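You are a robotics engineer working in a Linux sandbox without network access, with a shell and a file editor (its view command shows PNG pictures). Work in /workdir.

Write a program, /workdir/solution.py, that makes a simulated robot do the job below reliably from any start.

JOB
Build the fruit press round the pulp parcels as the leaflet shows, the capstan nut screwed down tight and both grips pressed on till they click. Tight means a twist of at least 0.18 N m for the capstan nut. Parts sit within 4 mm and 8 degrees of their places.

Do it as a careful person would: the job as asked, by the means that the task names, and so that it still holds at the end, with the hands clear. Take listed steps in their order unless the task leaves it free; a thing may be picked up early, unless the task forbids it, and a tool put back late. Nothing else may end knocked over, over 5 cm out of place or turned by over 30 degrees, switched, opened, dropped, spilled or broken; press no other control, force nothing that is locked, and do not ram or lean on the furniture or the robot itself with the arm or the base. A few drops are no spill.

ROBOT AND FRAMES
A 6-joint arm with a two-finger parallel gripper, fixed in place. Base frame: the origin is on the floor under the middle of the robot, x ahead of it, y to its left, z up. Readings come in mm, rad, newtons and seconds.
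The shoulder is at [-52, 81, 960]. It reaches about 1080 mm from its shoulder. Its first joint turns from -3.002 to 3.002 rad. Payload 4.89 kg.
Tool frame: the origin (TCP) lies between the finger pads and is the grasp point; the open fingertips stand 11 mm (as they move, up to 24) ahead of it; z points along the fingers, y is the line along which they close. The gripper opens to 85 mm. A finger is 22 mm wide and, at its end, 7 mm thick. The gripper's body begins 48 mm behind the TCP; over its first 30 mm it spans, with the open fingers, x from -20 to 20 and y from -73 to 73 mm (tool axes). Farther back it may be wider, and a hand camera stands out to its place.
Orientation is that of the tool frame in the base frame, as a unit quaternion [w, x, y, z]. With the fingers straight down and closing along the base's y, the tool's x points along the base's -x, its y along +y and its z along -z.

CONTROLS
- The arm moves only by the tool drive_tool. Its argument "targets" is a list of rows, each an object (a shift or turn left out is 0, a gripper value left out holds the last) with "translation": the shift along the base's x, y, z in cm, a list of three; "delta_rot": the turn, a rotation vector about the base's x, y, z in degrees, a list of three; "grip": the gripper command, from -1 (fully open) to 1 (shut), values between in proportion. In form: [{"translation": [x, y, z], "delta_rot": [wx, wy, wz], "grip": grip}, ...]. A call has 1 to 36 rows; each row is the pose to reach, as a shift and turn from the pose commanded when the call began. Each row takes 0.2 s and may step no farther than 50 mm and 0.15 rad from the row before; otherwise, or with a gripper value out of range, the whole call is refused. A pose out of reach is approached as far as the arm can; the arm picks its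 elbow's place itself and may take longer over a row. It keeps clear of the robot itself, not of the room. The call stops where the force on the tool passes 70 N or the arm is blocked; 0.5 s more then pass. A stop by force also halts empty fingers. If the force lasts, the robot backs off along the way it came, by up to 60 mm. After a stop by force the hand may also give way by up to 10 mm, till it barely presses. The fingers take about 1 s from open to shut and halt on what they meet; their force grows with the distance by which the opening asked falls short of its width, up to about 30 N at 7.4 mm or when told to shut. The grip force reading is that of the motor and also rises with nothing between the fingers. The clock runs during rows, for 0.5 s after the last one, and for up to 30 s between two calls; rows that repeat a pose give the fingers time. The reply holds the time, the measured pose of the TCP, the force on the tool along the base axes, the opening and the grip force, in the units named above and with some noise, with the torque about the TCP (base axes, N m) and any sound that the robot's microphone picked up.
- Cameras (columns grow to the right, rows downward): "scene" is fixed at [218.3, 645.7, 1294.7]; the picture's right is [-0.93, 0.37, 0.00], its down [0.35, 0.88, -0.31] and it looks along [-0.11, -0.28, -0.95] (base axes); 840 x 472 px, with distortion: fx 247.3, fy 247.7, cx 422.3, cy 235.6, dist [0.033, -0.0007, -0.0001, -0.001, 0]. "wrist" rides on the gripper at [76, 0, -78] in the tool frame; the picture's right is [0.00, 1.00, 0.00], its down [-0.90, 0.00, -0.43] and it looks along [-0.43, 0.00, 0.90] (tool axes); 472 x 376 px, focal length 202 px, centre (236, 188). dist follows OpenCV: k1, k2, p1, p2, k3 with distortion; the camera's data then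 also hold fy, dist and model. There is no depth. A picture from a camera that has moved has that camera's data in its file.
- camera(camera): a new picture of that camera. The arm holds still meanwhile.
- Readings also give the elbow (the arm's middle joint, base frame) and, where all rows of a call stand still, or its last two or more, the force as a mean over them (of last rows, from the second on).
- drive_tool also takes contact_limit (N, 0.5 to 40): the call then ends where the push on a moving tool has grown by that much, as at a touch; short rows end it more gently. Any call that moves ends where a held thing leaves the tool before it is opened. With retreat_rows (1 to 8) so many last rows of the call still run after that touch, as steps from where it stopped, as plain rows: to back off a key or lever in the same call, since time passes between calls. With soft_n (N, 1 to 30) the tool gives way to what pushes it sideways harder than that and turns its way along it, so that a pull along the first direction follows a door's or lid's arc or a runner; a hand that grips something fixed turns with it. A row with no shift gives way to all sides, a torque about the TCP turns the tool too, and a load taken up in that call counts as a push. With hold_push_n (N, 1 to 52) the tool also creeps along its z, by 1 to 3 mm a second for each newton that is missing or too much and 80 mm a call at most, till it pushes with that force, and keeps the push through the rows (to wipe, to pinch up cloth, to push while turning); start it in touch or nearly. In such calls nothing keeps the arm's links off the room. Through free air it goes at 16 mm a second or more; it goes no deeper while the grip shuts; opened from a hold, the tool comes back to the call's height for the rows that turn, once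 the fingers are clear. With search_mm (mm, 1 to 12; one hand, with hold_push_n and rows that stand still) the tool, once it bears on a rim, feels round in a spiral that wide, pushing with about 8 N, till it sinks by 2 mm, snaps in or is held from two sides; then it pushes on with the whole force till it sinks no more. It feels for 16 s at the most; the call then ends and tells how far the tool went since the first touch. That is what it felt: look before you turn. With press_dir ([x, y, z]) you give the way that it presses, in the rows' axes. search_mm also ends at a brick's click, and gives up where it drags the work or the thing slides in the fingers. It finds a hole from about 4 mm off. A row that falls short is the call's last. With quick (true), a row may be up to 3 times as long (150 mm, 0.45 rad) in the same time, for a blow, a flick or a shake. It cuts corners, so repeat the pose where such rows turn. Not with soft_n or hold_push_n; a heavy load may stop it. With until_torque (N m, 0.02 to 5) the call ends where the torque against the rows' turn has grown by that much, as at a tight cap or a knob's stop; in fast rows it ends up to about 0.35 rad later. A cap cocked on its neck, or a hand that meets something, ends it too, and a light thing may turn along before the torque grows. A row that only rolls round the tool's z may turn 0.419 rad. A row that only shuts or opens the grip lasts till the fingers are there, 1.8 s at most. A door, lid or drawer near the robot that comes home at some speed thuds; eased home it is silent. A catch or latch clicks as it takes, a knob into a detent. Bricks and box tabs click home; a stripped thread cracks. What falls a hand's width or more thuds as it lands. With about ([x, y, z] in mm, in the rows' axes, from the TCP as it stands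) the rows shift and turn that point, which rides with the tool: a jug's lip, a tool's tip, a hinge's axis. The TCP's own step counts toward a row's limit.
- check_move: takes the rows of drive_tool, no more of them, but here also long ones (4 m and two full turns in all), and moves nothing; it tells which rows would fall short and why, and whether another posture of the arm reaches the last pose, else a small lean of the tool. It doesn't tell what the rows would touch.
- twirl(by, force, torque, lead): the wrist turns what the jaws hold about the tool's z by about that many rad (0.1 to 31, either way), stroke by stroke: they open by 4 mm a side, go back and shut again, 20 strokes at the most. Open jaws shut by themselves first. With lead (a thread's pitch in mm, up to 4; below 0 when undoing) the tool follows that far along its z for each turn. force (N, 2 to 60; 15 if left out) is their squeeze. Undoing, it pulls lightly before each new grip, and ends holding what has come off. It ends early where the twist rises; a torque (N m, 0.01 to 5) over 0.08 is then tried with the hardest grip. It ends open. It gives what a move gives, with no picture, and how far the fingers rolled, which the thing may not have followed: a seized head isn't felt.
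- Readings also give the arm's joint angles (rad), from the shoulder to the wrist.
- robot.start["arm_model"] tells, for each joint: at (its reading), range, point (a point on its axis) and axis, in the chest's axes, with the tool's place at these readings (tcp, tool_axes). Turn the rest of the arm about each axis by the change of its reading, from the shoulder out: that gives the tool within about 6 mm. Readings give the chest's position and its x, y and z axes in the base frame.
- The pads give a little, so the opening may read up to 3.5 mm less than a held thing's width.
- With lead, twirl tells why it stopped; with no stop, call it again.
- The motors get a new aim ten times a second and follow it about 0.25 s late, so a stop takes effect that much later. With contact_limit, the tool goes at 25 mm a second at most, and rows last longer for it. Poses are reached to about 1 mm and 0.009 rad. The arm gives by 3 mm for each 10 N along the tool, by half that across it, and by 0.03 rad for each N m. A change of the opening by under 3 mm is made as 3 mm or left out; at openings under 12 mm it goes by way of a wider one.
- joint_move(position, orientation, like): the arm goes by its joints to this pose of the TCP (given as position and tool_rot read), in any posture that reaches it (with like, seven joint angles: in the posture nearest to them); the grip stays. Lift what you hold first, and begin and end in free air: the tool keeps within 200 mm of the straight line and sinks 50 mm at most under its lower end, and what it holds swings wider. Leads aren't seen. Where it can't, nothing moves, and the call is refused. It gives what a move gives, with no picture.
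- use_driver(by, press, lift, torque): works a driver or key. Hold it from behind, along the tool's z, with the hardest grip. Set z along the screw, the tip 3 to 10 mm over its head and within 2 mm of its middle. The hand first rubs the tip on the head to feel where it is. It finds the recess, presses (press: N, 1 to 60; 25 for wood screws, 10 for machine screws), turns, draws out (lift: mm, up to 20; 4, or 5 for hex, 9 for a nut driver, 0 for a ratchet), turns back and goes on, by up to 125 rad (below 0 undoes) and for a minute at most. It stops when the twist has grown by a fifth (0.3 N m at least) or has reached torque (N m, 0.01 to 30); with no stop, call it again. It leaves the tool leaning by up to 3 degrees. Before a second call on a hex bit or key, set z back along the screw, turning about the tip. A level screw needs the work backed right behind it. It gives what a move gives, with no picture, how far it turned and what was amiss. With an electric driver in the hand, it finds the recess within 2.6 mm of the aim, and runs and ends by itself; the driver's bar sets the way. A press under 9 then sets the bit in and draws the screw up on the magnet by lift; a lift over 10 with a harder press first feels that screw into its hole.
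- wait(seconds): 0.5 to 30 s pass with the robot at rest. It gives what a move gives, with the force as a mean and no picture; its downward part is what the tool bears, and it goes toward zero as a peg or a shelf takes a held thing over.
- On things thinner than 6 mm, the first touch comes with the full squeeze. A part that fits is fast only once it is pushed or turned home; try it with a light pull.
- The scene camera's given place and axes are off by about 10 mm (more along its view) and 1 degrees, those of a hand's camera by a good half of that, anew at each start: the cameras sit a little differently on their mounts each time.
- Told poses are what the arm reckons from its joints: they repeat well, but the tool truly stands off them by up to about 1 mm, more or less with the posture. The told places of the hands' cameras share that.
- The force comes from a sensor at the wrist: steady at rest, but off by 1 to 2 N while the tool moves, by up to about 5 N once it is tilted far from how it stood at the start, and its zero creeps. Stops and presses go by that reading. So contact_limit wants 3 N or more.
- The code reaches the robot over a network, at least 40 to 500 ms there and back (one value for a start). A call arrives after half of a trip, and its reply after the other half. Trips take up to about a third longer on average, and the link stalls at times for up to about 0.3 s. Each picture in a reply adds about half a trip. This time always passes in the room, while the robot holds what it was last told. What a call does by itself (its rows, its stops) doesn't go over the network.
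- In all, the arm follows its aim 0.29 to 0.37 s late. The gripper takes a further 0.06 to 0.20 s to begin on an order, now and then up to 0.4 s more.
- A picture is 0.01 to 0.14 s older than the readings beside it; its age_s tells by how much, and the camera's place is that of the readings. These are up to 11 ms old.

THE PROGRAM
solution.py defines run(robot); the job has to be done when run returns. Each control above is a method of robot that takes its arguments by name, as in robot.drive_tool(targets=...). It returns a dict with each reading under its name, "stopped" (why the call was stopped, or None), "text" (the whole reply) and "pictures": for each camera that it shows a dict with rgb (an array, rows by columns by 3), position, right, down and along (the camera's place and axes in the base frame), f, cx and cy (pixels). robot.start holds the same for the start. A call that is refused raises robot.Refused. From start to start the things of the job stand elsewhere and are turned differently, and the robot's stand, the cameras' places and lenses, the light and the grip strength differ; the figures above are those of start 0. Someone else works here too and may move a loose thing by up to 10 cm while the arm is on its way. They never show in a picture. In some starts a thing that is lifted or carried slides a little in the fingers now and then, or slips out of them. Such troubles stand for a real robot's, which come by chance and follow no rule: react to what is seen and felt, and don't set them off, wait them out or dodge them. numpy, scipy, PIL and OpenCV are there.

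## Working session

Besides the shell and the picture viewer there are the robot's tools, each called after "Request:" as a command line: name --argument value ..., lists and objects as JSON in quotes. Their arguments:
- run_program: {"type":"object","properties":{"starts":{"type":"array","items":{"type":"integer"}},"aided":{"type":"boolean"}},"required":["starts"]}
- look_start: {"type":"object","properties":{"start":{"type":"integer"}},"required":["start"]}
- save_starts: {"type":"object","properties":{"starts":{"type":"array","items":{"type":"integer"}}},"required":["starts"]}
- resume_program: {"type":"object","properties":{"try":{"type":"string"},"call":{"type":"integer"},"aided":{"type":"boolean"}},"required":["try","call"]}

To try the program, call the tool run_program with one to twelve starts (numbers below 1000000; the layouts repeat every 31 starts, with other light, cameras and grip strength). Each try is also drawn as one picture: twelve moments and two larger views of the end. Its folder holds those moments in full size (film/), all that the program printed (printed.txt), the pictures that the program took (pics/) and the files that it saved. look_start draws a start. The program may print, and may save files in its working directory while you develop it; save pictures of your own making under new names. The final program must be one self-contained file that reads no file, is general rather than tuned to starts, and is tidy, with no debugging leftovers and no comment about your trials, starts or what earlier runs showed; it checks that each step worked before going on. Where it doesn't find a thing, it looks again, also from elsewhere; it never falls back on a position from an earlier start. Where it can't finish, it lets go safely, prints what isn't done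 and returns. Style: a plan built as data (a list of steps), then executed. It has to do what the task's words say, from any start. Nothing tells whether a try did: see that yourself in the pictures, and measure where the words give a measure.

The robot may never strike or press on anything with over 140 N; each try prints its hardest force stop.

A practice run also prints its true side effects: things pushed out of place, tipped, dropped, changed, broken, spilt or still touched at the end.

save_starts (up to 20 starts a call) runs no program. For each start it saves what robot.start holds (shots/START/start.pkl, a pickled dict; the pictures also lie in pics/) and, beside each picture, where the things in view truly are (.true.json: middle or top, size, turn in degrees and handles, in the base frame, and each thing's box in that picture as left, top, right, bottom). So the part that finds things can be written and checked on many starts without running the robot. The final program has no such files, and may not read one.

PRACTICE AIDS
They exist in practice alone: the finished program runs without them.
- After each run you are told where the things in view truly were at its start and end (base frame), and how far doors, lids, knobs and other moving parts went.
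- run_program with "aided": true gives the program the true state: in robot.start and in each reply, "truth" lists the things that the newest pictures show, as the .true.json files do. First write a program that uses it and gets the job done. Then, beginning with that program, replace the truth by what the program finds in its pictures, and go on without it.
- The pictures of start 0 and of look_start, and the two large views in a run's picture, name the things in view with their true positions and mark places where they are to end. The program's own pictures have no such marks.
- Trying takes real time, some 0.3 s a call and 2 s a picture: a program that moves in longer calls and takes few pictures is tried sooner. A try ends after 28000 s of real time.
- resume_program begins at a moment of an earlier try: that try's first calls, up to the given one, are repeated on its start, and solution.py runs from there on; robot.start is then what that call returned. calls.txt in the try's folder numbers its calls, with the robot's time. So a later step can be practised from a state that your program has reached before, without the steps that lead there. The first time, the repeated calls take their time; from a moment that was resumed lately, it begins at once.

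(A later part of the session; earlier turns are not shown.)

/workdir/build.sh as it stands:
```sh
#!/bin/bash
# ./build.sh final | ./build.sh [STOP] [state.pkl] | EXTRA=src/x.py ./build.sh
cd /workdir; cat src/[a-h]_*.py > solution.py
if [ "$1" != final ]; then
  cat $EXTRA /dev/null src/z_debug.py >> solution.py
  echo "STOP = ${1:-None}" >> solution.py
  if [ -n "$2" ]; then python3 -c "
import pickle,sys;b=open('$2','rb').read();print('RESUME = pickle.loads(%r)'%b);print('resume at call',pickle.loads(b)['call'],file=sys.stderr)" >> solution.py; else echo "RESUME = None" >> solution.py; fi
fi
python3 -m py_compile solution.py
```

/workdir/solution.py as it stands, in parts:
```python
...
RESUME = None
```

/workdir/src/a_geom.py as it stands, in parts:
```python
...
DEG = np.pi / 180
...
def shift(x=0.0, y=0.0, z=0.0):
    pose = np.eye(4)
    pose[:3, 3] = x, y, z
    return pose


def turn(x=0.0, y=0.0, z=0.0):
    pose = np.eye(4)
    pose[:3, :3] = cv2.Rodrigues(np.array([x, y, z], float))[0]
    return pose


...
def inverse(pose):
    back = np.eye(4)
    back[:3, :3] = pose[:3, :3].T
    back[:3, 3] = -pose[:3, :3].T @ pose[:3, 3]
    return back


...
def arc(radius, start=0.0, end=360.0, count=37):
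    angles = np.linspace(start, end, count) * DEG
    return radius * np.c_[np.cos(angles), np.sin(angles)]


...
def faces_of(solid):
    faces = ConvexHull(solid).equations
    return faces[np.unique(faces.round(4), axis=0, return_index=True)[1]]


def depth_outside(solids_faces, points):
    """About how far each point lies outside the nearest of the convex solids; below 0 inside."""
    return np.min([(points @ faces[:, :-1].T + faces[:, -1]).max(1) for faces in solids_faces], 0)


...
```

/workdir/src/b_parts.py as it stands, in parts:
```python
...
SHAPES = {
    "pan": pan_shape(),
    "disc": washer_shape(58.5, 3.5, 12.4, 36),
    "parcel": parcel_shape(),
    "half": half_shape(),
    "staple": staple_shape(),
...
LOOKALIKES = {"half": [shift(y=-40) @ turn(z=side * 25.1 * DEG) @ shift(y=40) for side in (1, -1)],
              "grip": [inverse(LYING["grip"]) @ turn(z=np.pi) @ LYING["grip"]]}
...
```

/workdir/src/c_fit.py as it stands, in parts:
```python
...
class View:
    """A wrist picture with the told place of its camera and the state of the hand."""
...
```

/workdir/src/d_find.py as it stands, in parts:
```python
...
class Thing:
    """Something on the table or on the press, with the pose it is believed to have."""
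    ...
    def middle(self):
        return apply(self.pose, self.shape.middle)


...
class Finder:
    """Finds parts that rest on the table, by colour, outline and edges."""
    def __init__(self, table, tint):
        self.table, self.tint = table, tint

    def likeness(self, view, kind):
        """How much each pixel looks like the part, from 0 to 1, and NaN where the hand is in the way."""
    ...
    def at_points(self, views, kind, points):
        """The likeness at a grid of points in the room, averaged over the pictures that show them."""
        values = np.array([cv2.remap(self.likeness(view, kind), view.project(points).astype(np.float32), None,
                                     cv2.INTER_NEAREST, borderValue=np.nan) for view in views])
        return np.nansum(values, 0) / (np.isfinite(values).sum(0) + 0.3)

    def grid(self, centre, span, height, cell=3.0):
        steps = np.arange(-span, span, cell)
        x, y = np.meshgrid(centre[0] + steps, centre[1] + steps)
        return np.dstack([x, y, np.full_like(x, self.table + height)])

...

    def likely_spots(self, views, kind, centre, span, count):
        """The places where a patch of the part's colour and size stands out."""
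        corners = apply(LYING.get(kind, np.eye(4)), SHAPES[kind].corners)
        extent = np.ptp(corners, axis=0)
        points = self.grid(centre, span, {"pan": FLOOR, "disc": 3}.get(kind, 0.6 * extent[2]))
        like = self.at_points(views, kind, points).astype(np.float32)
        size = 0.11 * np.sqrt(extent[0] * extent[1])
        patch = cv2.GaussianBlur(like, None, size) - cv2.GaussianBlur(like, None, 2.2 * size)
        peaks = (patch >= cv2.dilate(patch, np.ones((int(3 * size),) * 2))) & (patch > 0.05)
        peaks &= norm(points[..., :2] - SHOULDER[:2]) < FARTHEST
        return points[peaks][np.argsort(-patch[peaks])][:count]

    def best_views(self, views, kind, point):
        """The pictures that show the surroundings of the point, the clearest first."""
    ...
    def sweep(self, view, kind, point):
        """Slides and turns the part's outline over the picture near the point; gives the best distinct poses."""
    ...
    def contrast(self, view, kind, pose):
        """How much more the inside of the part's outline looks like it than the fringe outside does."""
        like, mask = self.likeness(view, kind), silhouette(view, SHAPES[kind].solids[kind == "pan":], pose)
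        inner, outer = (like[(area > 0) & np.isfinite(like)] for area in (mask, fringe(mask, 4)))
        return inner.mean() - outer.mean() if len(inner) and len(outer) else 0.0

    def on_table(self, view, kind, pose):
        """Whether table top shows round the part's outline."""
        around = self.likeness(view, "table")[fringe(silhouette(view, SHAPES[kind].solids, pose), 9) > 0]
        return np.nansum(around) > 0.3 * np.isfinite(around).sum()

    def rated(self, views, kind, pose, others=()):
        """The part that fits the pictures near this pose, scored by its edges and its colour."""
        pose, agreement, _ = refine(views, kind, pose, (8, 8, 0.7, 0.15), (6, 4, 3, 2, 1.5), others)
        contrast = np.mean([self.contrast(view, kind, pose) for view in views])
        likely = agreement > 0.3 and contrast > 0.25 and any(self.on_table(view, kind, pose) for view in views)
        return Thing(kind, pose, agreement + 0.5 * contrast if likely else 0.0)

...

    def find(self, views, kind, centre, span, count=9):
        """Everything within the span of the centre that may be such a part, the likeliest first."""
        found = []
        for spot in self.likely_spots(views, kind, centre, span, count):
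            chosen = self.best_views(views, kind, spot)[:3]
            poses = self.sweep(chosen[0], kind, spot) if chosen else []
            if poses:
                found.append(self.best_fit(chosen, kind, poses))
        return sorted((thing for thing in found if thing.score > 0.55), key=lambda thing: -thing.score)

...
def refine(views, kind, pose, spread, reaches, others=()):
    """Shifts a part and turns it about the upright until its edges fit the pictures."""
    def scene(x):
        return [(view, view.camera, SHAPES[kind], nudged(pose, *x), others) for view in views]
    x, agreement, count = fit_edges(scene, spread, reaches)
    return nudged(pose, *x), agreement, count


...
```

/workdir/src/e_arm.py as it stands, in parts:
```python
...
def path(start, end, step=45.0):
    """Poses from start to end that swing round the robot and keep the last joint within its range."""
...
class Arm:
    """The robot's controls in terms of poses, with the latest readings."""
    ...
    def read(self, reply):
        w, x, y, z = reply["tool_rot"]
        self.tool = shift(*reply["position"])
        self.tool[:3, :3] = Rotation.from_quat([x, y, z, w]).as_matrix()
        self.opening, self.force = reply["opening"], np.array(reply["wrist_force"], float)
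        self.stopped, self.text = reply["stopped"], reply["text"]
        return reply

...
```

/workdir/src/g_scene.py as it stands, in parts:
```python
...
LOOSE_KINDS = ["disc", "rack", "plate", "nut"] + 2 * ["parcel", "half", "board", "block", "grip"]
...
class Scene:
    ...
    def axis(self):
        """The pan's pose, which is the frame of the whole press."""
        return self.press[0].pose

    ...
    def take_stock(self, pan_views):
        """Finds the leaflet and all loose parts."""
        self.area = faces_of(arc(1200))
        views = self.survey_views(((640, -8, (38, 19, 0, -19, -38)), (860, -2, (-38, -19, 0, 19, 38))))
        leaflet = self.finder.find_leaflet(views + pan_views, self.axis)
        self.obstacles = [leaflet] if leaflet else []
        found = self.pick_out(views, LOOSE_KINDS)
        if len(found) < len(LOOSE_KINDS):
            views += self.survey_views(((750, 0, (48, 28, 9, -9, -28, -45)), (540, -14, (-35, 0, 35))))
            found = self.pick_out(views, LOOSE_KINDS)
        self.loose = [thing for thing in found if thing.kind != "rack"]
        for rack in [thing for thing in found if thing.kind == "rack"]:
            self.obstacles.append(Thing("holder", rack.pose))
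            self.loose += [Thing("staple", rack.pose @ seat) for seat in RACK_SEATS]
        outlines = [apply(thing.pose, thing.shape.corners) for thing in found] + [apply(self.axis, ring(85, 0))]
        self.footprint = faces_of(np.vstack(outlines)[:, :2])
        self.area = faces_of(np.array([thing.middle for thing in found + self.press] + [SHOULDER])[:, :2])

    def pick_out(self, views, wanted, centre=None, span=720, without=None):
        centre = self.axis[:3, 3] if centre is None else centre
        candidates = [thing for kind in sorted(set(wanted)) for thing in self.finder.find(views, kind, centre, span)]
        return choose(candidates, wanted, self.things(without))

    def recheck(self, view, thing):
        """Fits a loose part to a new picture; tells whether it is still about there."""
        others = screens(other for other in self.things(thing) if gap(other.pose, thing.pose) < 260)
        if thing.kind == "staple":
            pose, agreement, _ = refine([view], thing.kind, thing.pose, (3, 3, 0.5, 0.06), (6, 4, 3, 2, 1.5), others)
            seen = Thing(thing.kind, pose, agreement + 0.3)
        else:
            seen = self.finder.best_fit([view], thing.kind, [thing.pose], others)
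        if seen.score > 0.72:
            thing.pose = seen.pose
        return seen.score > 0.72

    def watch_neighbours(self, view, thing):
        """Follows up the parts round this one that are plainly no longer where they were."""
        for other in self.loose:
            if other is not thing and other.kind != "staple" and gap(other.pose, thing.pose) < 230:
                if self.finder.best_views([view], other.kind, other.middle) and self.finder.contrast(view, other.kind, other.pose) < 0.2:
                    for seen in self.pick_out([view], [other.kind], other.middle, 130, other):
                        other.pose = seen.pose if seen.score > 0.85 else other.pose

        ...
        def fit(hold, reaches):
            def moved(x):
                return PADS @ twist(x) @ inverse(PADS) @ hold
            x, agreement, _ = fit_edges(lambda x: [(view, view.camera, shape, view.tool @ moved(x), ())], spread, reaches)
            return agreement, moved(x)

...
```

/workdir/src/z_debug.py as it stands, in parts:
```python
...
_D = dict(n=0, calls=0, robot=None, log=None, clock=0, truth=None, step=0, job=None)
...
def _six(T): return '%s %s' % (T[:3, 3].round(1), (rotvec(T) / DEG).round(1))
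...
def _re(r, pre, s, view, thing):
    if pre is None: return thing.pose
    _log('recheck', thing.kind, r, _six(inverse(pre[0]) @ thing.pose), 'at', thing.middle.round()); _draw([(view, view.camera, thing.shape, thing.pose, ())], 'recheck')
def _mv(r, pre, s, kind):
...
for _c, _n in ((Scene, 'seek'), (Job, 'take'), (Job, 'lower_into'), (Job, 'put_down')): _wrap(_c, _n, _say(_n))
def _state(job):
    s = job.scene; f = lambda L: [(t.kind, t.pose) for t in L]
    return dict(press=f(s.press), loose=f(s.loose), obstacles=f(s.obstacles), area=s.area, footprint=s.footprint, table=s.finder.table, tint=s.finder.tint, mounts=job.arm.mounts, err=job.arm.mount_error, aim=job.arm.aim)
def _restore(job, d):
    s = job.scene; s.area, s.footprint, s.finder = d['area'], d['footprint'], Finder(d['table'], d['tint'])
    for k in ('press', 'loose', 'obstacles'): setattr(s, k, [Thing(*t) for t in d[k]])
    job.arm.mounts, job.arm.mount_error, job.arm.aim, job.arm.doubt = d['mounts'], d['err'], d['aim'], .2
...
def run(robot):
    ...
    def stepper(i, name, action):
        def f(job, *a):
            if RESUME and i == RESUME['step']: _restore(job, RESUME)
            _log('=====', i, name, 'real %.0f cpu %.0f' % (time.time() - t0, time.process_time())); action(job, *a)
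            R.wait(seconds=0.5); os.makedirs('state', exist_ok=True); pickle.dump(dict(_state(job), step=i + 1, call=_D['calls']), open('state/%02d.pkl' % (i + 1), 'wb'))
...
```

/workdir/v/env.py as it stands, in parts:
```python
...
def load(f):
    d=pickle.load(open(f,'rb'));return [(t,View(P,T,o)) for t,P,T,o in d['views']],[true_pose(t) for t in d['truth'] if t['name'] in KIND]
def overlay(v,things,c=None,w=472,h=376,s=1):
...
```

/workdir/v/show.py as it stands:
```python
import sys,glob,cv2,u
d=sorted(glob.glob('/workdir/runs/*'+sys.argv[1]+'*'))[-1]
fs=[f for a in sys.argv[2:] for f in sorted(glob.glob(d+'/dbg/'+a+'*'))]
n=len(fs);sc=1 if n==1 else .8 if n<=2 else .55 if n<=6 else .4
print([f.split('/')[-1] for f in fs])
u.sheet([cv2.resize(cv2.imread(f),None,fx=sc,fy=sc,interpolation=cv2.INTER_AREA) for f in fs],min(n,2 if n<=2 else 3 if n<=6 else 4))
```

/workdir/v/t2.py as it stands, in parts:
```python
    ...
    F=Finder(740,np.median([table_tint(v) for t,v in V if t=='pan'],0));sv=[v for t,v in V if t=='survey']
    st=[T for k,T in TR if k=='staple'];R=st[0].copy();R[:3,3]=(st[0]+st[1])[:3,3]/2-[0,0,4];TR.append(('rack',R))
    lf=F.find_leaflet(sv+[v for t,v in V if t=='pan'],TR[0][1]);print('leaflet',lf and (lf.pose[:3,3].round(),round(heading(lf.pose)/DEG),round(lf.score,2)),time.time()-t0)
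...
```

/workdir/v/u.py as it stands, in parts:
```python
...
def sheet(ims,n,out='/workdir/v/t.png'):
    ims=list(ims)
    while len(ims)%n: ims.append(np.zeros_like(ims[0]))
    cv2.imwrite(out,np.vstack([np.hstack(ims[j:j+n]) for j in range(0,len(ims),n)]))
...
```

```bash
cd /workdir; cat >> v/env.py <<'E'
import json,os
def rundir(tag): return sorted(glob.glob('/workdir/runs/*'+tag+'*'))[-1]
def loadrun(tag,calls=None,state=1):
    d=rundir(tag);st=pickle.load(open(f'{d}/state/%02d.pkl'%state,'rb')) if os.path.exists(f'{d}/state/%02d.pkl'%state) else None
    meta=pickle.load(open(d+'/views.pkl','rb')) if os.path.exists(d+'/views.pkl') else {};V={}
    for f in sorted(glob.glob(d+'/pics/*_wrist.json')):
        n=int(os.path.basename(f).split('_')[0])
        if calls is not None and n not in calls: continue
        P=json.load(open(f));P['rgb']=cv2.imread(f[:-4]+'png')[...,::-1];v=View(P,np.eye(4),meta.get(n,{}).get('opening',85))
        if st: v.tool=v.told@inverse(st['mounts'][0]);v.camera=v.told@st['err']
        if n in meta: v.tool=meta[n]['tool'];v.meta=meta[n]
        V[n]=v
    return V,st
E
python3 - <<'E'
p='/workdir/src/z_debug.py';s=open(p).read()
s=s.replace("def _state(job):","""_look = Arm.look; _VM = {}
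def _look2(s):
    v = _look(s); sc = _D['job'].scene if _D['job'] else None
    _VM[_D['calls']] = dict(tool=v.tool, opening=v.opening, hold=sc and sc.hold, held=sc and sc.held and sc.held.kind, things=sc and {k: [(t.kind, t.pose) for t in getattr(sc, k)] for k in ('press', 'loose', 'obstacles')})
    pickle.dump(_VM, open('views.pkl', 'wb')); return v
Arm.look = _look2
def _state(job):""").replace("            if RESUME and i ==","            _D['job'] = job\n            if RESUME and i ==")
open(p,'w').write(s)
E
cd v; cat > t5.py <<'E'
from env import *
V,st=loadrun('015',range(17,56));F=Finder(st['table'],st['tint']);sv=list(V.values());pan=st['press'][0][1];ims=[]
for kind in ('disc','half'):
  for spot in F.likely_spots(sv,kind,pan[:3,3],720,5):
    ch=F.best_views(sv,kind,spot)[:3]
    for P in F.sweep(ch[0],kind,spot) if ch else ():
        P,a,_=refine(ch,kind,P,(8,8,.7,.15),(6,4,3,2,1.5));print(kind,P[:2,3].round(),round(a,2),[(round(float(F.contrast(v,kind,P)),2),bool(F.on_table(v,kind,P))) for v in ch])
v=V[20];u.sheet([v.rgb[...,::-1],np.dstack([np.nan_to_num(F.likeness(v,'table'))*255]*3).astype('u1'),np.dstack([np.nan_to_num(F.likeness(v,'disc'))*255]*3).astype('u1')],3)
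print([(k,P[:2,3].round()) for k,P in st['loose']+st['obstacles']])
E
python3 t5.py
```

```text
disc [610. 314.] 0.28 [(0.46, True), (0.4, True), (0.42, True)]
disc [991. 346.] 0.23 [(0.19, True), (0.14, True), (0.2, True)]
disc [1080.  370.] 0.31 [(0.33, True), (0.1, True), (0.27, True)]
half [747. 603.] 0.8 [(0.57, True), (0.59, True), (0.52, True)]
half [735. 616.] 0.63 [(0.38, True), (0.31, True), (0.31, True)]
half [ 845. -227.] 0.09 [(0.22, True), (0.05, True), (0.12, True)]
half [ 875. -201.] 0.1 [(0.23, True), (-0.06, True), (0.13, True)]
[('plate', array([ 876., -249.])), ('block', array([ 653., -319.])), ('board', array([ 675., -144.])), ('board', array([551., -75.])), ('block', array([774., -92.])), ('grip', array([532., 164.])), ('half', array([747., 603.])), ('nut', array([ 811., -395.])), ('parcel', array([860., 373.])), ('parcel', array([753., 285.])), ('grip', array([ 617., -447.])), ('staple', array([ 555., -313.])), ('staple', array([ 553., -353.])), ('leaflet', array([953., 166.])), ('holder', array([ 554., -333.]))]
```

View /workdir/v/t.png

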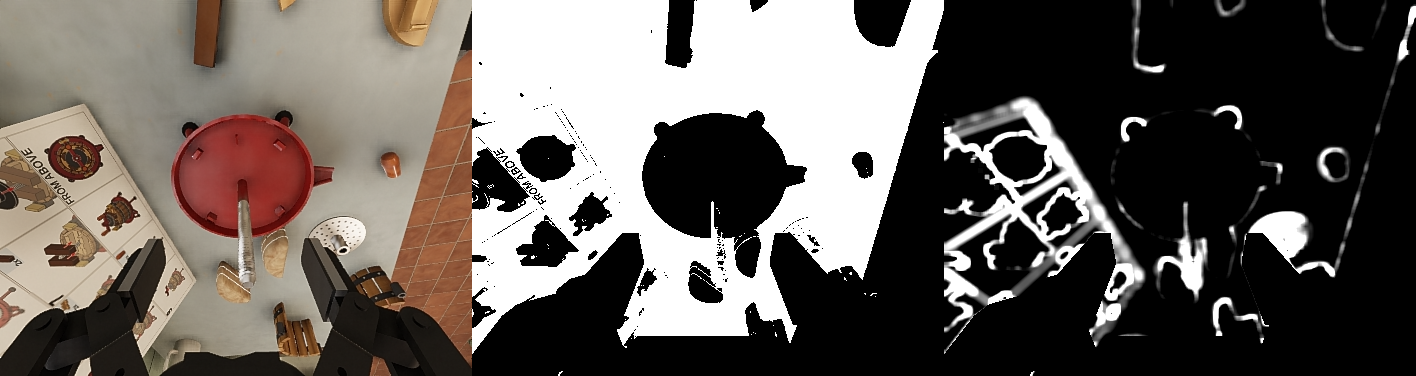

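```bash
cd /workdir/v; cat > t5.py <<'E'
from env import *
V,st=loadrun('015',range(0,56));F=Finder(st['table'],st['tint']);print(list(V),np.load('m1.npy'))
sv=[v for n,v in V.items() if n>20];pan=st['press'][0][1]
pts=F.grid(pan[:3,3],720,50);like=F.at_points(sv,'half',pts)
ims=[overlay(v,[('disc',shift(618,305,740)),('half',shift(557,485,740)@turn(z=-100*DEG)@shift(0,4))]) for v in F.best_views(sv,'disc',np.array([618,305,743.]))[:2]]
ims.append(cv2.resize(np.dstack([like*255]*3).astype('u1'),(472,376)));u.sheet(ims,3)
E
python3 t5.py
```

```text
[0, 2, 4, 7, 9, 12, 15, 17, 20, 22, 25, 27, 29, 32, 34, 36, 39, 41, 44, 47, 49, 51, 54] [  1.20039479  -6.82074307 -10.96726408   0.00371413   0.00243458   0.00252666]
```

View /workdir/v/t.png

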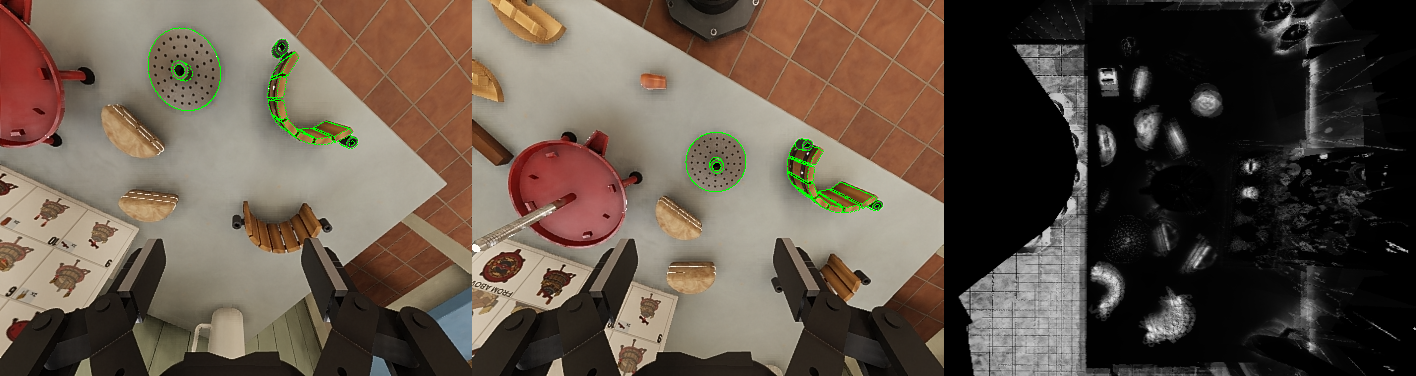

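```bash
cd /workdir && python3 - <<'E'
p='/workdir/src/d_find.py';s=open(p).read()
s=s.replace('''        self.table, self.tint = table, tint
''','''        self.table, self.tint, self.top = table, tint, faces_of(arc(2000))
''')
s=s.replace('''        like = self.at_points(views, kind, points).astype(np.float32)
''','''        over_top = depth_outside([self.top], points[..., :2].reshape(-1, 2)).reshape(points.shape[:2]) < 0
        like = (self.at_points(views, kind, points) * over_top).astype(np.float32)
''')
s=s.replace('''    def likely_spots(''','''    def find_top(self, views, centre):
        """Outlines the table top, so that the floor is not taken for a part."""
        points = self.grid(centre, 900, 0, 6.0)
        bare = cv2.morphologyEx((self.at_points(views, "table", points) > 0.6).astype(np.uint8), cv2.MORPH_OPEN, np.ones((5, 5)))
        _, labels, stats, _ = cv2.connectedComponentsWithStats(bare)
        if len(stats) > 1:
            outline = points[labels == 1 + stats[1:, cv2.CC_STAT_AREA].argmax(), :2].astype(np.float32)
            self.top = faces_of(cv2.approxPolyDP(cv2.convexHull(outline), 6, True)[:, 0])

    def likely_spots(''')
i=s.index('    def on_table');j=s.index('    def rated')
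s=s[:i]+s[j:]
i=s.index('    def rated');j=s.index('    def find(self')
s=s[:i]+'''    def rated(self, views, kind, pose):
        """The part that fits the pictures near this pose, scored by its edges and its colour."""
        fitted, agreement, _ = refine(views, kind, pose, (8, 8, 0.7, 0.15), (6, 4, 3, 2, 1.5))
        if agreement < 0.6 and SHAPES[kind].radius > 50:
            fitted, agreement, _ = max((fitted, agreement, 0), refine(views, kind, pose, (14, 14, 0.7, 0.2), (15, 12, 9, 6, 3, 1.5)),
                                       key=lambda fit: fit[1])
        contrast = np.mean([self.contrast(view, kind, fitted) for view in views])
        return Thing(kind, fitted, agreement + 0.5 * contrast if agreement > 0.3 and contrast > 0.2 else 0.0)

    def best_fit(self, views, kind, poses):
        """The best scoring part near one of these poses or near a pose that looks like it."""
        best = max((self.rated(views, kind, pose) for pose in poses), key=lambda thing: thing.score)
        for _ in range(3 if best.score else 0):
            rivals = [self.rated(views, kind, best.pose @ change) for change in LOOKALIKES.get(kind, ())]
            rival = max([best] + rivals, key=lambda thing: thing.score)
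            if rival is best:
                break
            best = rival
        return best

'''+s[j:]
open(p,'w').write(s)
p='/workdir/src/g_scene.py';s=open(p).read()
i=s.index('        if thing.kind == "staple":');j=s.index('    def watch_neighbours')
s=s[:i]+'''        starts = [thing.pose @ change for change in [np.eye(4)] + LOOKALIKES.get(thing.kind, [])]
        pose, agreement, _ = max((refine([view], thing.kind, start, (5, 5, 0.5, 0.1), (8, 5, 3, 2, 1.5), others) for start in starts),
                                 key=lambda fit: fit[1])
        if agreement > 0.45:
            thing.pose = pose
        return agreement > 0.45

'''+s[j:]
s=s.replace('''        leaflet = self.finder''','''        self.finder.find_top(views, self.axis[:3, 3])
        leaflet = self.finder''').replace("span=720","span=700")
open(p,'w').write(s)
p='/workdir/src/z_debug.py';s=open(p).read()
s=s.replace("tint=s.finder.tint,","tint=s.finder.tint, top=s.finder.top,").replace("    for k in ('press', 'loose', 'obstacles'): setattr","    s.finder.top = d['top']\n    for k in ('press', 'loose', 'obstacles'): setattr")
s=s.replace("_six(inverse(pre[0]) @ thing.pose), 'at'","_six(inverse(pre[0]) @ thing.pose), 'ag %.2f' % refine([view], thing.kind, thing.pose, (1, 1, .1, .01), (1.5,))[1], 'at'")
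open(p,'w').write(s)
p='/workdir/v/t2.py';s=open(p).read()
s=s.replace("    st=[T for","    F.find_top(sv,TR[0][1][:3,3])\n    st=[T for").replace(",720)",",700)")
open(p,'w').write(s)
E
cd v; python3 t2.py | cut -c1-420; cat > t5.py <<'E'
from env import *
V,st=loadrun('015',range(0,56));F=Finder(st['table'],st['tint'])
sv=[v for n,v in V.items() if 16<n<40];pan=st['press'][0][1];F.find_top(sv,pan[:3,3]);print(F.top.round(2))
for k in ('disc','half'): print([(t.middle.round(),round(float(t.score),2)) for t in F.find(sv,k,pan[:3,3],700)])
E
python3 t5.py
```

```text
1 first [(13, 1, np.float32(0.99))]
leaflet (array([953., 166., 740.]), 2, np.float64(0.41)) 1.2779183387756348
14 block 1.26 1/-0| block 1.24 0/-0| plate 1.23 0/0| rack 1.19 1/-0| board 1.15 1/-1| board 1.11 1/-0| disc 1.09 0/0| half 1.07 0/0| grip 1.04 2/-1| grip 1.04 1/0| half 1.03 0/-1| nut 1.03 0/-0| parcel 1.02 0/1| parcel 0.95 1/-0|
  false grip 0.74 329/159| grip 0.72 160/-89| grip 0.66 139/163| grip 0.65 222/-142| grip 0.65 248/26| parcel 0.64 244/72| grip 0.62 269/164| 14
3 first []
leaflet (array([ 762., -705.,  740.]), -49, np.float64(0.39)) 1.03049635887146
14 plate 1.17 1/0| block 1.16 0/-1| rack 1.16 1/-0| disc 1.15 1/0| half 1.11 0/-0| block 1.11 2/-1| board 1.10 1/-1| grip 1.09 1/0| board 1.08 1/-0| parcel 1.03 1/-0| grip 1.03 1/-2| half 1.02 0/0| parcel 1.01 2/-0| nut 0.95 0/-1|
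  false grip 0.71 333/-30| grip 0.68 436/-8| parcel 0.68 563/162| grip 0.67 206/-166| grip 0.66 110/26| grip 0.65 119/-172| grip 0.62 141/-1| grip 0.60 150/-176| 15
4 first [(5, -180, np.float32(0.89))]
leaflet (array([730., 597., 740.]), 57, np.float64(0.49)) 1.4668736457824707
14 block 1.20 2/-0| rack 1.13 2/1| plate 1.07 2/0| board 1.06 2/-0| block 1.03 2/-1| board 1.02 2/-1| parcel 1.00 2/-1| half 0.98 3/-0| grip 0.97 3/1| parcel 0.96 3/0| half 0.95 2/-0| disc 0.93 2/0| grip 0.91 2/-2| nut 0.89 2/-0|
  false parcel 0.61 600/-123| 15
11 first []
leaflet (array([1101.,  215.,  740.]), -26, np.float64(0.33)) 1.0634586811065674
14 block 1.20 0/-0| plate 1.16 0/0| rack 1.13 1/0| grip 1.12 1/-0| block 1.11 1/-0| disc 1.10 0/0| half 1.09 1/0| board 1.09 1/0| board 1.08 1/0| half 1.08 0/0| parcel 1.08 1/1| grip 1.07 1/1| nut 1.04 0/0| parcel 1.02 1/1|
  false grip 0.71 299/38| grip 0.70 292/-145| parcel 0.67 346/44| grip 0.67 212/-138| grip 0.65 278/-148| 13
[[   -1.      -0.     480.83]
 [   -0.67     0.74  -259.56]
 [   -0.03     1.    -829.05]
 [   -0.      -1.    -643.08]
 [    0.29     0.96 -1034.22]
 [    0.57     0.83 -1219.73]
 [    0.79    -0.61 -1221.99]
 [    0.86    -0.51 -1258.09]
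 [    1.       0.06 -1508.82]
 [    1.      -0.04 -1477.46]]
[(array([617., 305., 760.]), 1.07)]
[(array([556., 484., 784.]), 1.09), (array([745., 603., 783.]), 1.01)]
```

```bash
cd /workdir && python3 - <<'E'
p='/workdir/src/g_scene.py';s=open(p).read()
s=s.replace("        if len(found) < len(LOOSE_KINDS):","        if sum(thing.score > 0.8 for thing in found) < len(LOOSE_KINDS):")
open(p,'w').write(s)
E
./build.sh 4
```

```text
(no output)
```

Request:
run_program --starts '[1]' --aided true

```text
start 1: the program ran to its end; ended at 169 s after 91 calls; force stops 0; side effects: none; picture: runs/016_start1/film.png
truly, at the start (base frame, mm): fruit press pan middle [763.0, 103.0, 846.0], turned -96.0 degrees; drain disc middle [618.0, 305.0, 758.0], turned -95.0 degrees; pulp parcel middle [752.0, 285.0, 769.0], turned -102.0 degrees; basket half middle [557.0, 485.0, 782.0], turned -100.0 degrees; locking staple middle [555.0, -313.0, 769.0], turned -94.0 degrees; pressing board middle [551.0, -74.0, 757.0], turned -100.0 degrees; pressing block middle [654.0, -319.0, 752.0], turned 9.0 degrees; pulp parcel middle [861.0, 372.0, 769.0], turned -63.0 degrees; basket half middle [744.0, 602.0, 782.0], turned -57.0 degrees; locking staple middle [553.0, -352.0, 769.0], turned -94.0 degrees; pressing board middle [675.0, -143.0, 757.0], turned 100.0 degrees; pressing block middle [775.0, -92.0, 752.0], turned 157.0 degrees; pressure plate middle [876.0, -249.0, 749.0], turned 13.0 degrees; capstan nut middle [811.0, -396.0, 754.0], turned -154.0 degrees; wooden grip middle [615.0, -468.0, 752.0], turned 85.0 degrees; wooden grip middle [542.0, 145.0, 752.0], turned 114.0 degrees
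truly, at the end (base frame, mm): fruit press pan middle [763.0, 103.0, 846.0], turned -96.0 degrees; drain disc middle [778.0, 100.0, 813.0], turned -116.0 degrees; pulp parcel middle [813.0, 96.0, 828.0], turned -95.0 degrees; basket half middle [557.0, 485.0, 782.0], turned -100.0 degrees; locking staple middle [555.0, -313.0, 769.0], turned -94.0 degrees; pressing board middle [551.0, -74.0, 757.0], turned -100.0 degrees; pressing block middle [654.0, -319.0, 752.0], turned 9.0 degrees; pulp parcel middle [742.0, 104.0, 828.0], turned 84.0 degrees; basket half middle [744.0, 602.0, 782.0], turned -57.0 degrees; locking staple middle [553.0, -352.0, 769.0], turned -94.0 degrees; pressing board middle [675.0, -143.0, 757.0], turned 100.0 degrees; pressing block middle [775.0, -92.0, 752.0], turned 157.0 degrees; pressure plate middle [876.0, -249.0, 749.0], turned 13.0 degrees; capstan nut middle [811.0, -396.0, 754.0], turned -154.0 degrees; wooden grip middle [615.0, -468.0, 752.0], turned 85.0 degrees; wooden grip middle [542.0, 145.0, 752.0], turned 114.0 degrees
The press is built.
```

```bash
cd /workdir; cat > lg <<'E'
#!/bin/bash
d=$(ls -d /workdir/runs/*${1}* | tail -1); echo $d; sed -n "${2:-1},${3:-\$}p" $d/log.txt | sed -E "s/drive_tool//; s/'contact_limit'/cl/; s/ +/ /g; s/\[ /[/g; s/ \]/]/g" | cut -c1-${W:-250}
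E
chmod +x lg; ./lg "" | head -80
```

```text
/workdir/runs/016_start1
[0 0s] ===== 0 find the pan and the parts real 0 cpu 0
[36 52s] pan [777.6 101. 739.8] [-0. -0. -95.9] mount [1.2 -7.1 -10.7] [0.2 0.1 0.1] stock block 1.28 block 1.26 plate 1.23 board 1.19 board 1.14 grip 1.08 disc 1.07 half 1.07 parcel 1.06 grip 1.05 nut 1.05 parcel 1.04 half 1.01 staple 1.00 staple 1.
[37 66s] wait {'seconds': 0.5} z 1034.5 F [-0.2, -0.4, -0.2] T [0.07, -0.02, -0.01] op 85.2 0.0 mean force: [-0.22, -0.38, -0.1]
[37 66s] ===== 1 drain disc over the spindle real 62 cpu 16
[37 66s] move disc True cost 3.7 tilt 46 cam low op 40 at [617. 305. 760.] r 635 cpu 1.2
[39 70s] recheck disc True [-0.9 -0.4 -1.2] [0. 0. 0.1] ag 0.77 at [617. 305. 759.]
[40 72s] {} z 813.7 F [1.0, -0.5, 0.1] T [0.08, 0.11, 0.08] op 40.3 0.1 
[41 74s] {cl: 6.0} z 774.0 F [0.7, -0.2, 0.0] T [0.08, 0.06, 0.05] op 40.3 0.0 
[42 76s] {} z 773.9 F [0.6, -0.2, 0.4] T [0.08, 0.11, 0.01] op 24.8 25.5 mean force: [0.26, -0.32, 0.19]
[44 77s] held disc True [-0.8 -0.4 0.2] [-0. -0.6 -0.3] ag 0.80 n 326 op 24.8 Fz -1.2
[44 77s] take -> True
[46 82s] held disc True [0.1 0. -0.2] [-0. 0.1 0.] ag 0.90 n 326 op 24.8 Fz -1.2
[46 82s] press [-0.8 -0.8 -0.1 -0.1] ag 0.92 n 602 None
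[47 83s] {} z 992.2 F [1.0, -0.2, -1.2] T [0.07, 0.12, 0.01] op 24.8 26.0 
[48 91s] {cl: 6.0} z 839.8 F [1.2, 0.3, -1.1] T [0.03, 0.16, -0.03] op 24.8 25.8 
[49 93s] {cl: 6.0} z 828.7 F [1.1, -0.4, -0.1] T [0.04, 0.05, -0.01] op 24.8 25.6 stopped in row 8: the force on the tool changed by as much as was asked; the commanded pose now lies on the row's line, as far along as the tool got
[49 93s] lower_into -> -0.09024694831782654
[50 94s] {} z 828.7 F [1.3, -0.1, 0.0] T [0.05, 0.16, 0.01] op 33.2 0.1 mean force: [1.21, -0.13, -0.18]
[52 97s] {} z 899.9 F [1.3, 0.0, -0.3] T [0.05, 0.12, -0.01] op 33.2 0.1 
[54 99s] press [0.4 0.8 0.6 0.1 -0.3 -0.3 0.3 0.1] ag 0.88 n 1424 ('disc', '[0.7 0. 56.3] [0. 0. 105.1]')
[55 100s] wait {'seconds': 0.5} z 942.0 F [0.0, -0.4, -0.2] T [0.07, 0.01, -0.01] op 84.9 0.1 mean force: [0.13, -0.3, -0.26]
[55 100s] ===== 2 first pulp parcel real 95 cpu 18
[55 100s] move parcel True cost 5.2 tilt 14 cam low op 56 at [752. 285. 769.] r 749 cpu 2.0
[57 107s] recheck parcel True [0. 0. -0.3] [0. 0. 0.7] ag 0.73 at [752. 285. 769.]
[58 109s] {} z 833.8 F [-0.1, -0.4, 0.1] T [0.07, -0.03, 0.01] op 56.1 0.1 
[59 112s] {cl: 6.0} z 794.6 F [-0.2, -0.9, 0.0] T [0.13, -0.05, 0.02] op 56.1 0.1 
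[60 113s] {} z 794.8 F [-0.5, -1.2, 0.2] T [0.15, -0.03, 0.03] op 38.1 25.4 mean force: [-0.45, -0.82, 0.3]
[62 115s] held parcel True [-1.1 -1.2 0.1] [0.7 1.1 -0.9] ag 0.80 n 135 op 38.1 Fz -1.9
[62 115s] take -> True
[64 119s] held parcel True [0. -0.2 -0.5] [0.1 0.3 -0.2] ag 0.79 n 135 op 38.1 Fz -2.0
[64 119s] press [0.1 -0.5 -0.4 0.] ag 0.82 n 1148 None
[65 120s] {} z 919.1 F [-0.5, -0.6, -2.0] T [0.03, -0.09, -0.01] op 38.1 25.8 
[66 124s] {cl: 6.0} z 860.4 F [0.1, -0.2, -2.2] T [0.01, 0.01, 0.02] op 38.1 25.2 
[67 126s] {cl: 6.0} z 853.8 F [0.1, -0.9, -0.1] T [0.02, -0.01, 0.02] op 38.1 25.5 stopped in row 7: the force on the tool changed by as much as was asked; the commanded pose now lies on the row's line, as far along as the tool got
[67 126s] lower_into -> 0.7283468478278792
[68 127s] {} z 853.8 F [0.1, -0.5, -0.2] T [0.08, 0.01, 0.03] op 49.3 0.1 mean force: [0.12, -0.64, -0.17]
[72 133s] press [-0. 0.3 0.3 0.1 -0.8 -1.2 -0.2 0.4] ag 0.84 n 1371 ('parcel', '[0.9 35.9 59.7] [0. 0. 0.3]')
[73 134s] wait {'seconds': 0.5} z 957.7 F [-0.1, -0.5, 0.1] T [0.06, 0.0, 0.0] op 85.2 0.0 mean force: [-0.01, -0.5, 0.16]
[73 134s] ===== 3 second pulp parcel real 125 cpu 20
[73 134s] move parcel True cost 5.5 tilt 14 cam low op 56 at [861. 373. 769.] r 883 cpu 0.7
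[75 138s] recheck parcel True [1.4 -0.9 -0.2] [0. 0. -0.5] ag 0.71 at [861. 371. 768.]
[76 140s] {} z 833.8 F [0.7, -0.1, -0.1] T [0.0, 0.13, -0.01] op 56.4 0.1 
[77 143s] {cl: 6.0} z 793.6 F [0.7, 0.0, 0.0] T [0.0, 0.15, -0.01] op 56.4 0.0 
[78 145s] {} z 793.8 F [0.3, -0.4, 0.5] T [0.05, 0.11, -0.02] op 38.4 25.2 mean force: [0.56, -0.28, 0.03]
[80 147s] held parcel True [-0.7 0.5 -1.6] [-0.3 1.4 0.4] ag 0.81 n 136 op 38.4 Fz -2.4
[80 147s] take -> True
[82 154s] held parcel True [-0.1 -0.1 -0.2] [-0.1 0.3 -0.1] ag 0.82 n 134 op 38.4 Fz -1.7
[82 154s] press [0.5 -0.4 -0.1 0.] ag 0.76 n 1080 None
[83 155s] {} z 917.8 F [-0.3, -0.5, -2.1] T [0.05, -0.04, 0.01] op 38.4 25.5 
[84 159s] {cl: 6.0} z 859.1 F [-0.3, -0.5, -1.5] T [0.01, -0.03, 0.01] op 38.4 26.0 
[85 160s] {cl: 6.0} z 852.9 F [-0.1, -0.6, -2.0] T [0.05, -0.01, 0.02] op 38.4 26.1 stopped in row 6: the force on the tool changed by as much as was asked; the commanded pose now lies on the row's line, as far along as the tool got
[85 160s] lower_into -> 0.9761699138479116
[86 162s] {} z 853.0 F [0.1, -0.8, 0.0] T [0.13, 0.0, 0.03] op 48.7 0.1 mean force: [0.01, -0.59, -0.7]
[90 168s] press [-0.3 0.7 0.1 0. -0.4 -1.4 -0.1 -0.2] ag 0.81 n 1392 ('parcel', '[1.3 -36.2 59.5] [0. 0. 179.8]')
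[91 169s] wait {'seconds': 0.5} z 957.7 F [-0.2, -0.3, 0.0] T [0.04, -0.02, 0.0] op 85.2 0.0 mean force: [-0.13, -0.38, 0.16]
[91 169s] end real 155 cpu 21
```

```bash
cd /workdir; ./build.sh 13 runs/016_start1/state/04.pkl; tail -2 runs/016_start1/calls.txt
```

```text
90 168.1 s camera
91 169.3 s waitresume at call 91
```

Request:
resume_program --try "016_start1" --call 91 --aided true

```text
start 1: the program ran to its end; ended at 370 s after 98 calls; force stops 0; side effects: press basket1 is still touched; picture: runs/017_start1/film.png
truly, at the start (base frame, mm): fruit press pan middle [763.0, 103.0, 846.0], turned -96.0 degrees; drain disc middle [618.0, 305.0, 758.0], turned -95.0 degrees; pulp parcel middle [752.0, 285.0, 769.0], turned -102.0 degrees; basket half middle [557.0, 485.0, 782.0], turned -100.0 degrees; locking staple middle [555.0, -313.0, 769.0], turned -94.0 degrees; pressing board middle [551.0, -74.0, 757.0], turned -100.0 degrees; pressing block middle [654.0, -319.0, 752.0], turned 9.0 degrees; pulp parcel middle [861.0, 372.0, 769.0], turned -63.0 degrees; basket half middle [744.0, 602.0, 782.0], turned -57.0 degrees; locking staple middle [553.0, -352.0, 769.0], turned -94.0 degrees; pressing board middle [675.0, -143.0, 757.0], turned 100.0 degrees; pressing block middle [775.0, -92.0, 752.0], turned 157.0 degrees; pressure plate middle [876.0, -249.0, 749.0], turned 13.0 degrees; capstan nut middle [811.0, -396.0, 754.0], turned -154.0 degrees; wooden grip middle [615.0, -468.0, 752.0], turned 85.0 degrees; wooden grip middle [542.0, 145.0, 752.0], turned 114.0 degrees
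truly, at the end (base frame, mm): fruit press pan middle [763.0, 103.0, 846.0], turned -96.0 degrees; drain disc middle [778.0, 100.0, 813.0], turned -116.0 degrees; pulp parcel middle [813.0, 96.0, 828.0], turned -95.0 degrees; basket half middle [813.0, 97.0, 837.0], turned -96.0 degrees; locking staple middle [555.0, -313.0, 769.0], turned -94.0 degrees; pressing board middle [551.0, -74.0, 757.0], turned -100.0 degrees; pressing block middle [654.0, -319.0, 752.0], turned 9.0 degrees; pulp parcel middle [742.0, 102.0, 828.0], turned 81.0 degrees; basket half middle [741.0, 99.0, 931.0], turned 84.0 degrees; locking staple middle [553.0, -352.0, 769.0], turned -94.0 degrees; pressing board middle [675.0, -143.0, 757.0], turned 100.0 degrees; pressing block middle [775.0, -92.0, 752.0], turned 157.0 degrees; pressure plate middle [876.0, -249.0, 749.0], turned 13.0 degrees; capstan nut middle [811.0, -396.0, 754.0], turned -154.0 degrees; wooden grip middle [615.0, -468.0, 752.0], turned 85.0 degrees; wooden grip middle [542.0, 145.0, 752.0], turned 114.0 degrees
Stopped: the half does not go into its place
Not done: second basket half; first locking staple; second locking staple; first pressing board; second pressing board; first pressing block; second pressing block; pressure plate
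```

```bash
cd /workdir; sed -i 's/; s\/ +\/ \/g/; s\/the force on the tool changed.*\/\/; s\/mean force.*\/\/; s\/ +\/ \/g/' lg; ./lg "" | grep -v ' {} \| wait\|take -> True' | head -120
```

```text
/workdir/runs/017_start1
[92 0s] ===== 4 first basket half real 1 cpu 1
[92 0s] move half True cost 3.6 tilt 38 cam low op 24 at [557. 484. 783.] r 694 cpu 0.8
[94 174s] recheck half True [0.6 0.1 -0.4] [0. 0. 0.1] ag 0.72 at [557. 484. 783.]
[96 178s] {cl: 6.0} z 837.5 F [-0.3, -0.9, 0.1] T [0.13, -0.08, 0.0] op 23.9 0.1 
[99 181s] held half True [0. -1. 0.6] [-1.5 0. -1.2] ag 0.66 n 651 op 10.5 Fz -1.9
[101 187s] held half True [0.2 -0.1 -0.3] [-0.1 0. 0.1] ag 0.67 n 653 op 10.5 Fz -1.4
[101 187s] press [-0.2 -0.8 -0.6 -0.] ag 0.71 n 629 None
[103 192s] {cl: 6.0} z 907.0 F [-0.3, -0.8, -1.4] T [0.08, -0.11, 0.0] op 10.5 25.5 
[104 196s] {cl: 6.0} z 892.7 F [-0.3, -0.5, 0.2] T [0.1, -0.18, 0.0] op 10.5 26.0 stopped in row 12: 
[104 196s] lower_into -> -0.10486036010536282
[109 203s] press [-0.1 0.4 -0.1 -0. -1.2 0.7 -0.5 -0.] ag 0.71 n 2054 ('half', '[0.4 39.9 56.1] [0. 0. 0.3]')
[110 205s] ===== 5 second basket half real 34 cpu 2
[110 205s] move half True cost 6.4 tilt 38 cam low op 24 at [744. 601. 784.] r 911 cpu 0.1
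[112 209s] recheck half True [2.3 -0.4 -0.5] [0. 0. -0.1] ag 0.68 at [745. 599. 783.]
[114 213s] {cl: 6.0} z 837.7 F [-0.8, -0.9, 0.4] T [0.1, -0.15, -0.04] op 23.9 0.1 
[117 216s] held half True [0.6 -0.7 -0.1] [-1.7 -0. -2.] ag 0.59 n 682 op 10.5 Fz -1.8
[120 228s] held half True [1.7 -0.8 -1.9] [-0.2 0.2 0.2] ag 0.62 n 692 op 10.5 Fz -2.0
[120 228s] press [1.1 1.3 -0.4 0.3] ag 0.69 n 1361 None
[122 233s] {cl: 6.0} z 905.9 F [-0.3, 0.2, -1.5] T [0.04, 0.03, 0.06] op 10.5 25.8 
[123 236s] {cl: 6.0} z 898.6 F [-0.9, 2.3, -0.9] T [0.15, 0.11, -0.02] op 10.5 25.5 stopped in row 9: 
[125 238s] held half True [0.1 -0.1 -0.5] [-0.8 -1.7 1.2] ag 0.64 n 702 op 10.5 Fz -2.4
[125 238s] press [0.2 -0.2 0. -0.3] ag 0.70 n 1325 None
[127 244s] {cl: 6.0} z 906.4 F [-0.1, 0.4, -1.2] T [0.03, 0.03, 0.06] op 10.5 25.5 
[128 246s] {cl: 6.0} z 897.7 F [0.4, 1.3, -1.0] T [0.06, -0.01, 0.1] op 10.5 25.9 stopped in row 9: 
[130 249s] held half True [0.1 -0.1 -0.3] [-1.2 0.2 0.4] ag 0.59 n 686 op 10.5 Fz -2.0
[130 249s] press [-0.1 0.1 -0.2 -0.] ag 0.71 n 1383 None
[132 254s] {cl: 6.0} z 904.9 F [-0.3, 0.0, -1.4] T [0.07, 0.03, 0.04] op 10.5 25.5 
[133 256s] {cl: 6.0} z 896.8 F [-0.1, 0.9, -0.1] T [0.0, 0.0, 0.12] op 10.5 26.0 stopped in row 9: 
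[135 259s] held half True [-0.2 0.1 0.5] [-0.5 0.2 0.1] ag 0.59 n 684 op 10.5 Fz -1.7
[135 259s] press [0. 0.1 -0. -0.] ag 0.72 n 1408 None
[137 264s] {cl: 6.0} z 904.9 F [-0.4, 0.2, -1.4] T [0.05, 0.01, 0.07] op 10.5 26.1 
[138 267s] {cl: 6.0} z 895.5 F [-0.3, 0.0, -1.1] T [0.01, 0.03, 0.04] op 10.5 25.9 stopped in row 10: 
[140 270s] held half True [-0.2 -0. 0.] [-0.6 1.2 -0.1] ag 0.58 n 673 op 10.5 Fz -1.8
[140 270s] press [-0.1 -0.3 0.1 -0.] ag 0.72 n 1406 None
[142 275s] {cl: 6.0} z 904.6 F [-0.5, 0.3, -1.4] T [0.03, 0.0, 0.09] op 10.5 25.3 
[143 277s] {cl: 6.0} z 898.3 F [-0.1, 0.8, 0.2] T [-0.08, -0.01, 0.1] op 10.5 25.6 stopped in row 8: 
[145 280s] held half True [0.1 -0.1 0.1] [0. -1.6 0.4] ag 0.58 n 686 op 10.5 Fz -2.2
[145 280s] press [-0. 0.4 -0. 0.] ag 0.71 n 1428 None
[147 285s] {cl: 6.0} z 905.8 F [-0.5, 0.7, -1.3] T [0.0, 0.0, 0.1] op 10.5 25.6 
[148 287s] {cl: 6.0} z 898.8 F [-0.1, 0.5, 1.0] T [-0.07, 0.03, 0.04] op 10.5 26.1 stopped in row 8: 
[150 290s] held half True [0.3 -0.1 -0.4] [0.4 -1.7 0.3] ag 0.56 n 698 op 10.5 Fz -1.9
[150 290s] press [0.1 -0.2 0.1 -0.] ag 0.70 n 1460 None
[152 295s] {cl: 6.0} z 906.0 F [-0.2, 0.7, -1.7] T [-0.03, 0.04, 0.07] op 10.5 25.5 
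[153 297s] {cl: 6.0} z 899.4 F [-0.5, 0.7, 0.3] T [-0.02, -0.03, 0.08] op 10.5 25.9 stopped in row 8: 
[155 300s] held half True [-0. -0. -0.3] [0.5 -1.6 0.2] ag 0.60 n 698 op 10.5 Fz -1.9
[155 300s] press [-0.1 0. 0.1 0.] ag 0.71 n 1496 None
[157 305s] {cl: 6.0} z 905.8 F [-0.2, 0.9, -1.5] T [-0.05, 0.04, 0.07] op 10.5 25.9 
[158 307s] {cl: 6.0} z 900.9 F [-0.7, 0.0, -1.7] T [0.05, -0.02, 0.06] op 10.5 25.5 stopped in row 7: 
[160 309s] held half True [0. 0.1 -0.2] [0.5 -1.1 -0.1] ag 0.64 n 703 op 10.5 Fz -1.6
[160 309s] press [0.1 0.2 -0.1 -0.] ag 0.70 n 1511 None
[162 315s] {cl: 6.0} z 905.4 F [-0.2, 0.4, -1.7] T [0.0, 0.04, 0.06] op 10.5 25.6 
[163 317s] {cl: 6.0} z 897.9 F [-0.2, 0.6, 0.2] T [0.01, -0.03, 0.06] op 10.5 26.0 stopped in row 8: 
[165 320s] held half True [0.1 0. -0.1] [0. 0.1 -0.1] ag 0.64 n 704 op 10.5 Fz -1.9
[165 320s] press [0.1 -0.3 0.1 0.] ag 0.72 n 1572 None
[167 325s] {cl: 6.0} z 906.1 F [-0.6, 0.4, -1.8] T [0.01, 0.02, 0.07] op 10.5 26.0 
[168 327s] {cl: 6.0} z 897.0 F [-0.3, 0.3, -1.7] T [0.01, 0.04, 0.06] op 10.5 26.2 stopped in row 9: 
[170 330s] held half True [-0.1 -0. 0.1] [-0.4 1.3 0.] ag 0.60 n 698 op 10.5 Fz -1.9
[170 330s] press [-0.2 -0.2 -0.1 -0.] ag 0.71 n 1569 None
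[172 335s] {cl: 6.0} z 905.4 F [-0.3, 0.4, -1.5] T [0.0, 0.02, 0.06] op 10.5 25.3 
[173 338s] {cl: 6.0} z 898.8 F [-0.3, 1.4, 0.6] T [-0.1, -0.03, 0.12] op 10.5 25.7 stopped in row 8: 
[175 340s] held half True [-0.2 -0. 0.1] [0.3 -1.6 0.3] ag 0.62 n 716 op 10.5 Fz -1.9
[175 340s] press [0. 0.1 -0. 0.] ag 0.70 n 1590 None
[177 345s] {cl: 6.0} z 906.0 F [-0.5, 0.4, -1.6] T [0.0, 0.0, 0.07] op 10.5 25.7 
[178 348s] {cl: 6.0} z 899.7 F [-0.4, 1.0, 0.4] T [-0.16, 0.02, 0.08] op 10.5 25.9 stopped in row 8: 
[180 350s] held half True [0.2 -0.1 -0.1] [0.2 -1.3 0.1] ag 0.66 n 717 op 10.5 Fz -2.0
[180 350s] press [0.2 0.1 -0. 0.] ag 0.70 n 1656 None
[182 355s] {cl: 6.0} z 906.2 F [-0.4, 0.5, -1.6] T [0.01, 0.02, 0.07] op 10.5 25.7 
[183 357s] {cl: 6.0} z 900.7 F [-0.4, 0.6, -1.7] T [-0.03, 0.02, 0.07] op 10.5 25.8 stopped in row 7: 
[185 360s] held half True [-0.7 0.2 0.7] [0.9 -1.5 0.2] ag 0.58 n 706 op 10.5 Fz -1.8
[185 360s] press [-0.3 -0. 0.1 -0.] ag 0.70 n 1644 None
[187 365s] {cl: 6.0} z 906.9 F [-0.4, 0.5, -1.5] T [0.01, 0.03, 0.06] op 9.9 26.0 
[188 367s] {cl: 6.0} z 899.9 F [0.1, 1.7, -1.2] T [0.04, -0.08, 0.12] op 10.5 26.5 stopped in row 8: 
[189 370s] end real 296 cpu 6
```

```bash
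cd /workdir/v; python3 show.py 017 101_ 109_ 117_ 120_
```

```text
['101_held.jpg', '101_press.jpg', '109_press.jpg', '117_held.jpg', '120_held.jpg', '120_press.jpg']
```

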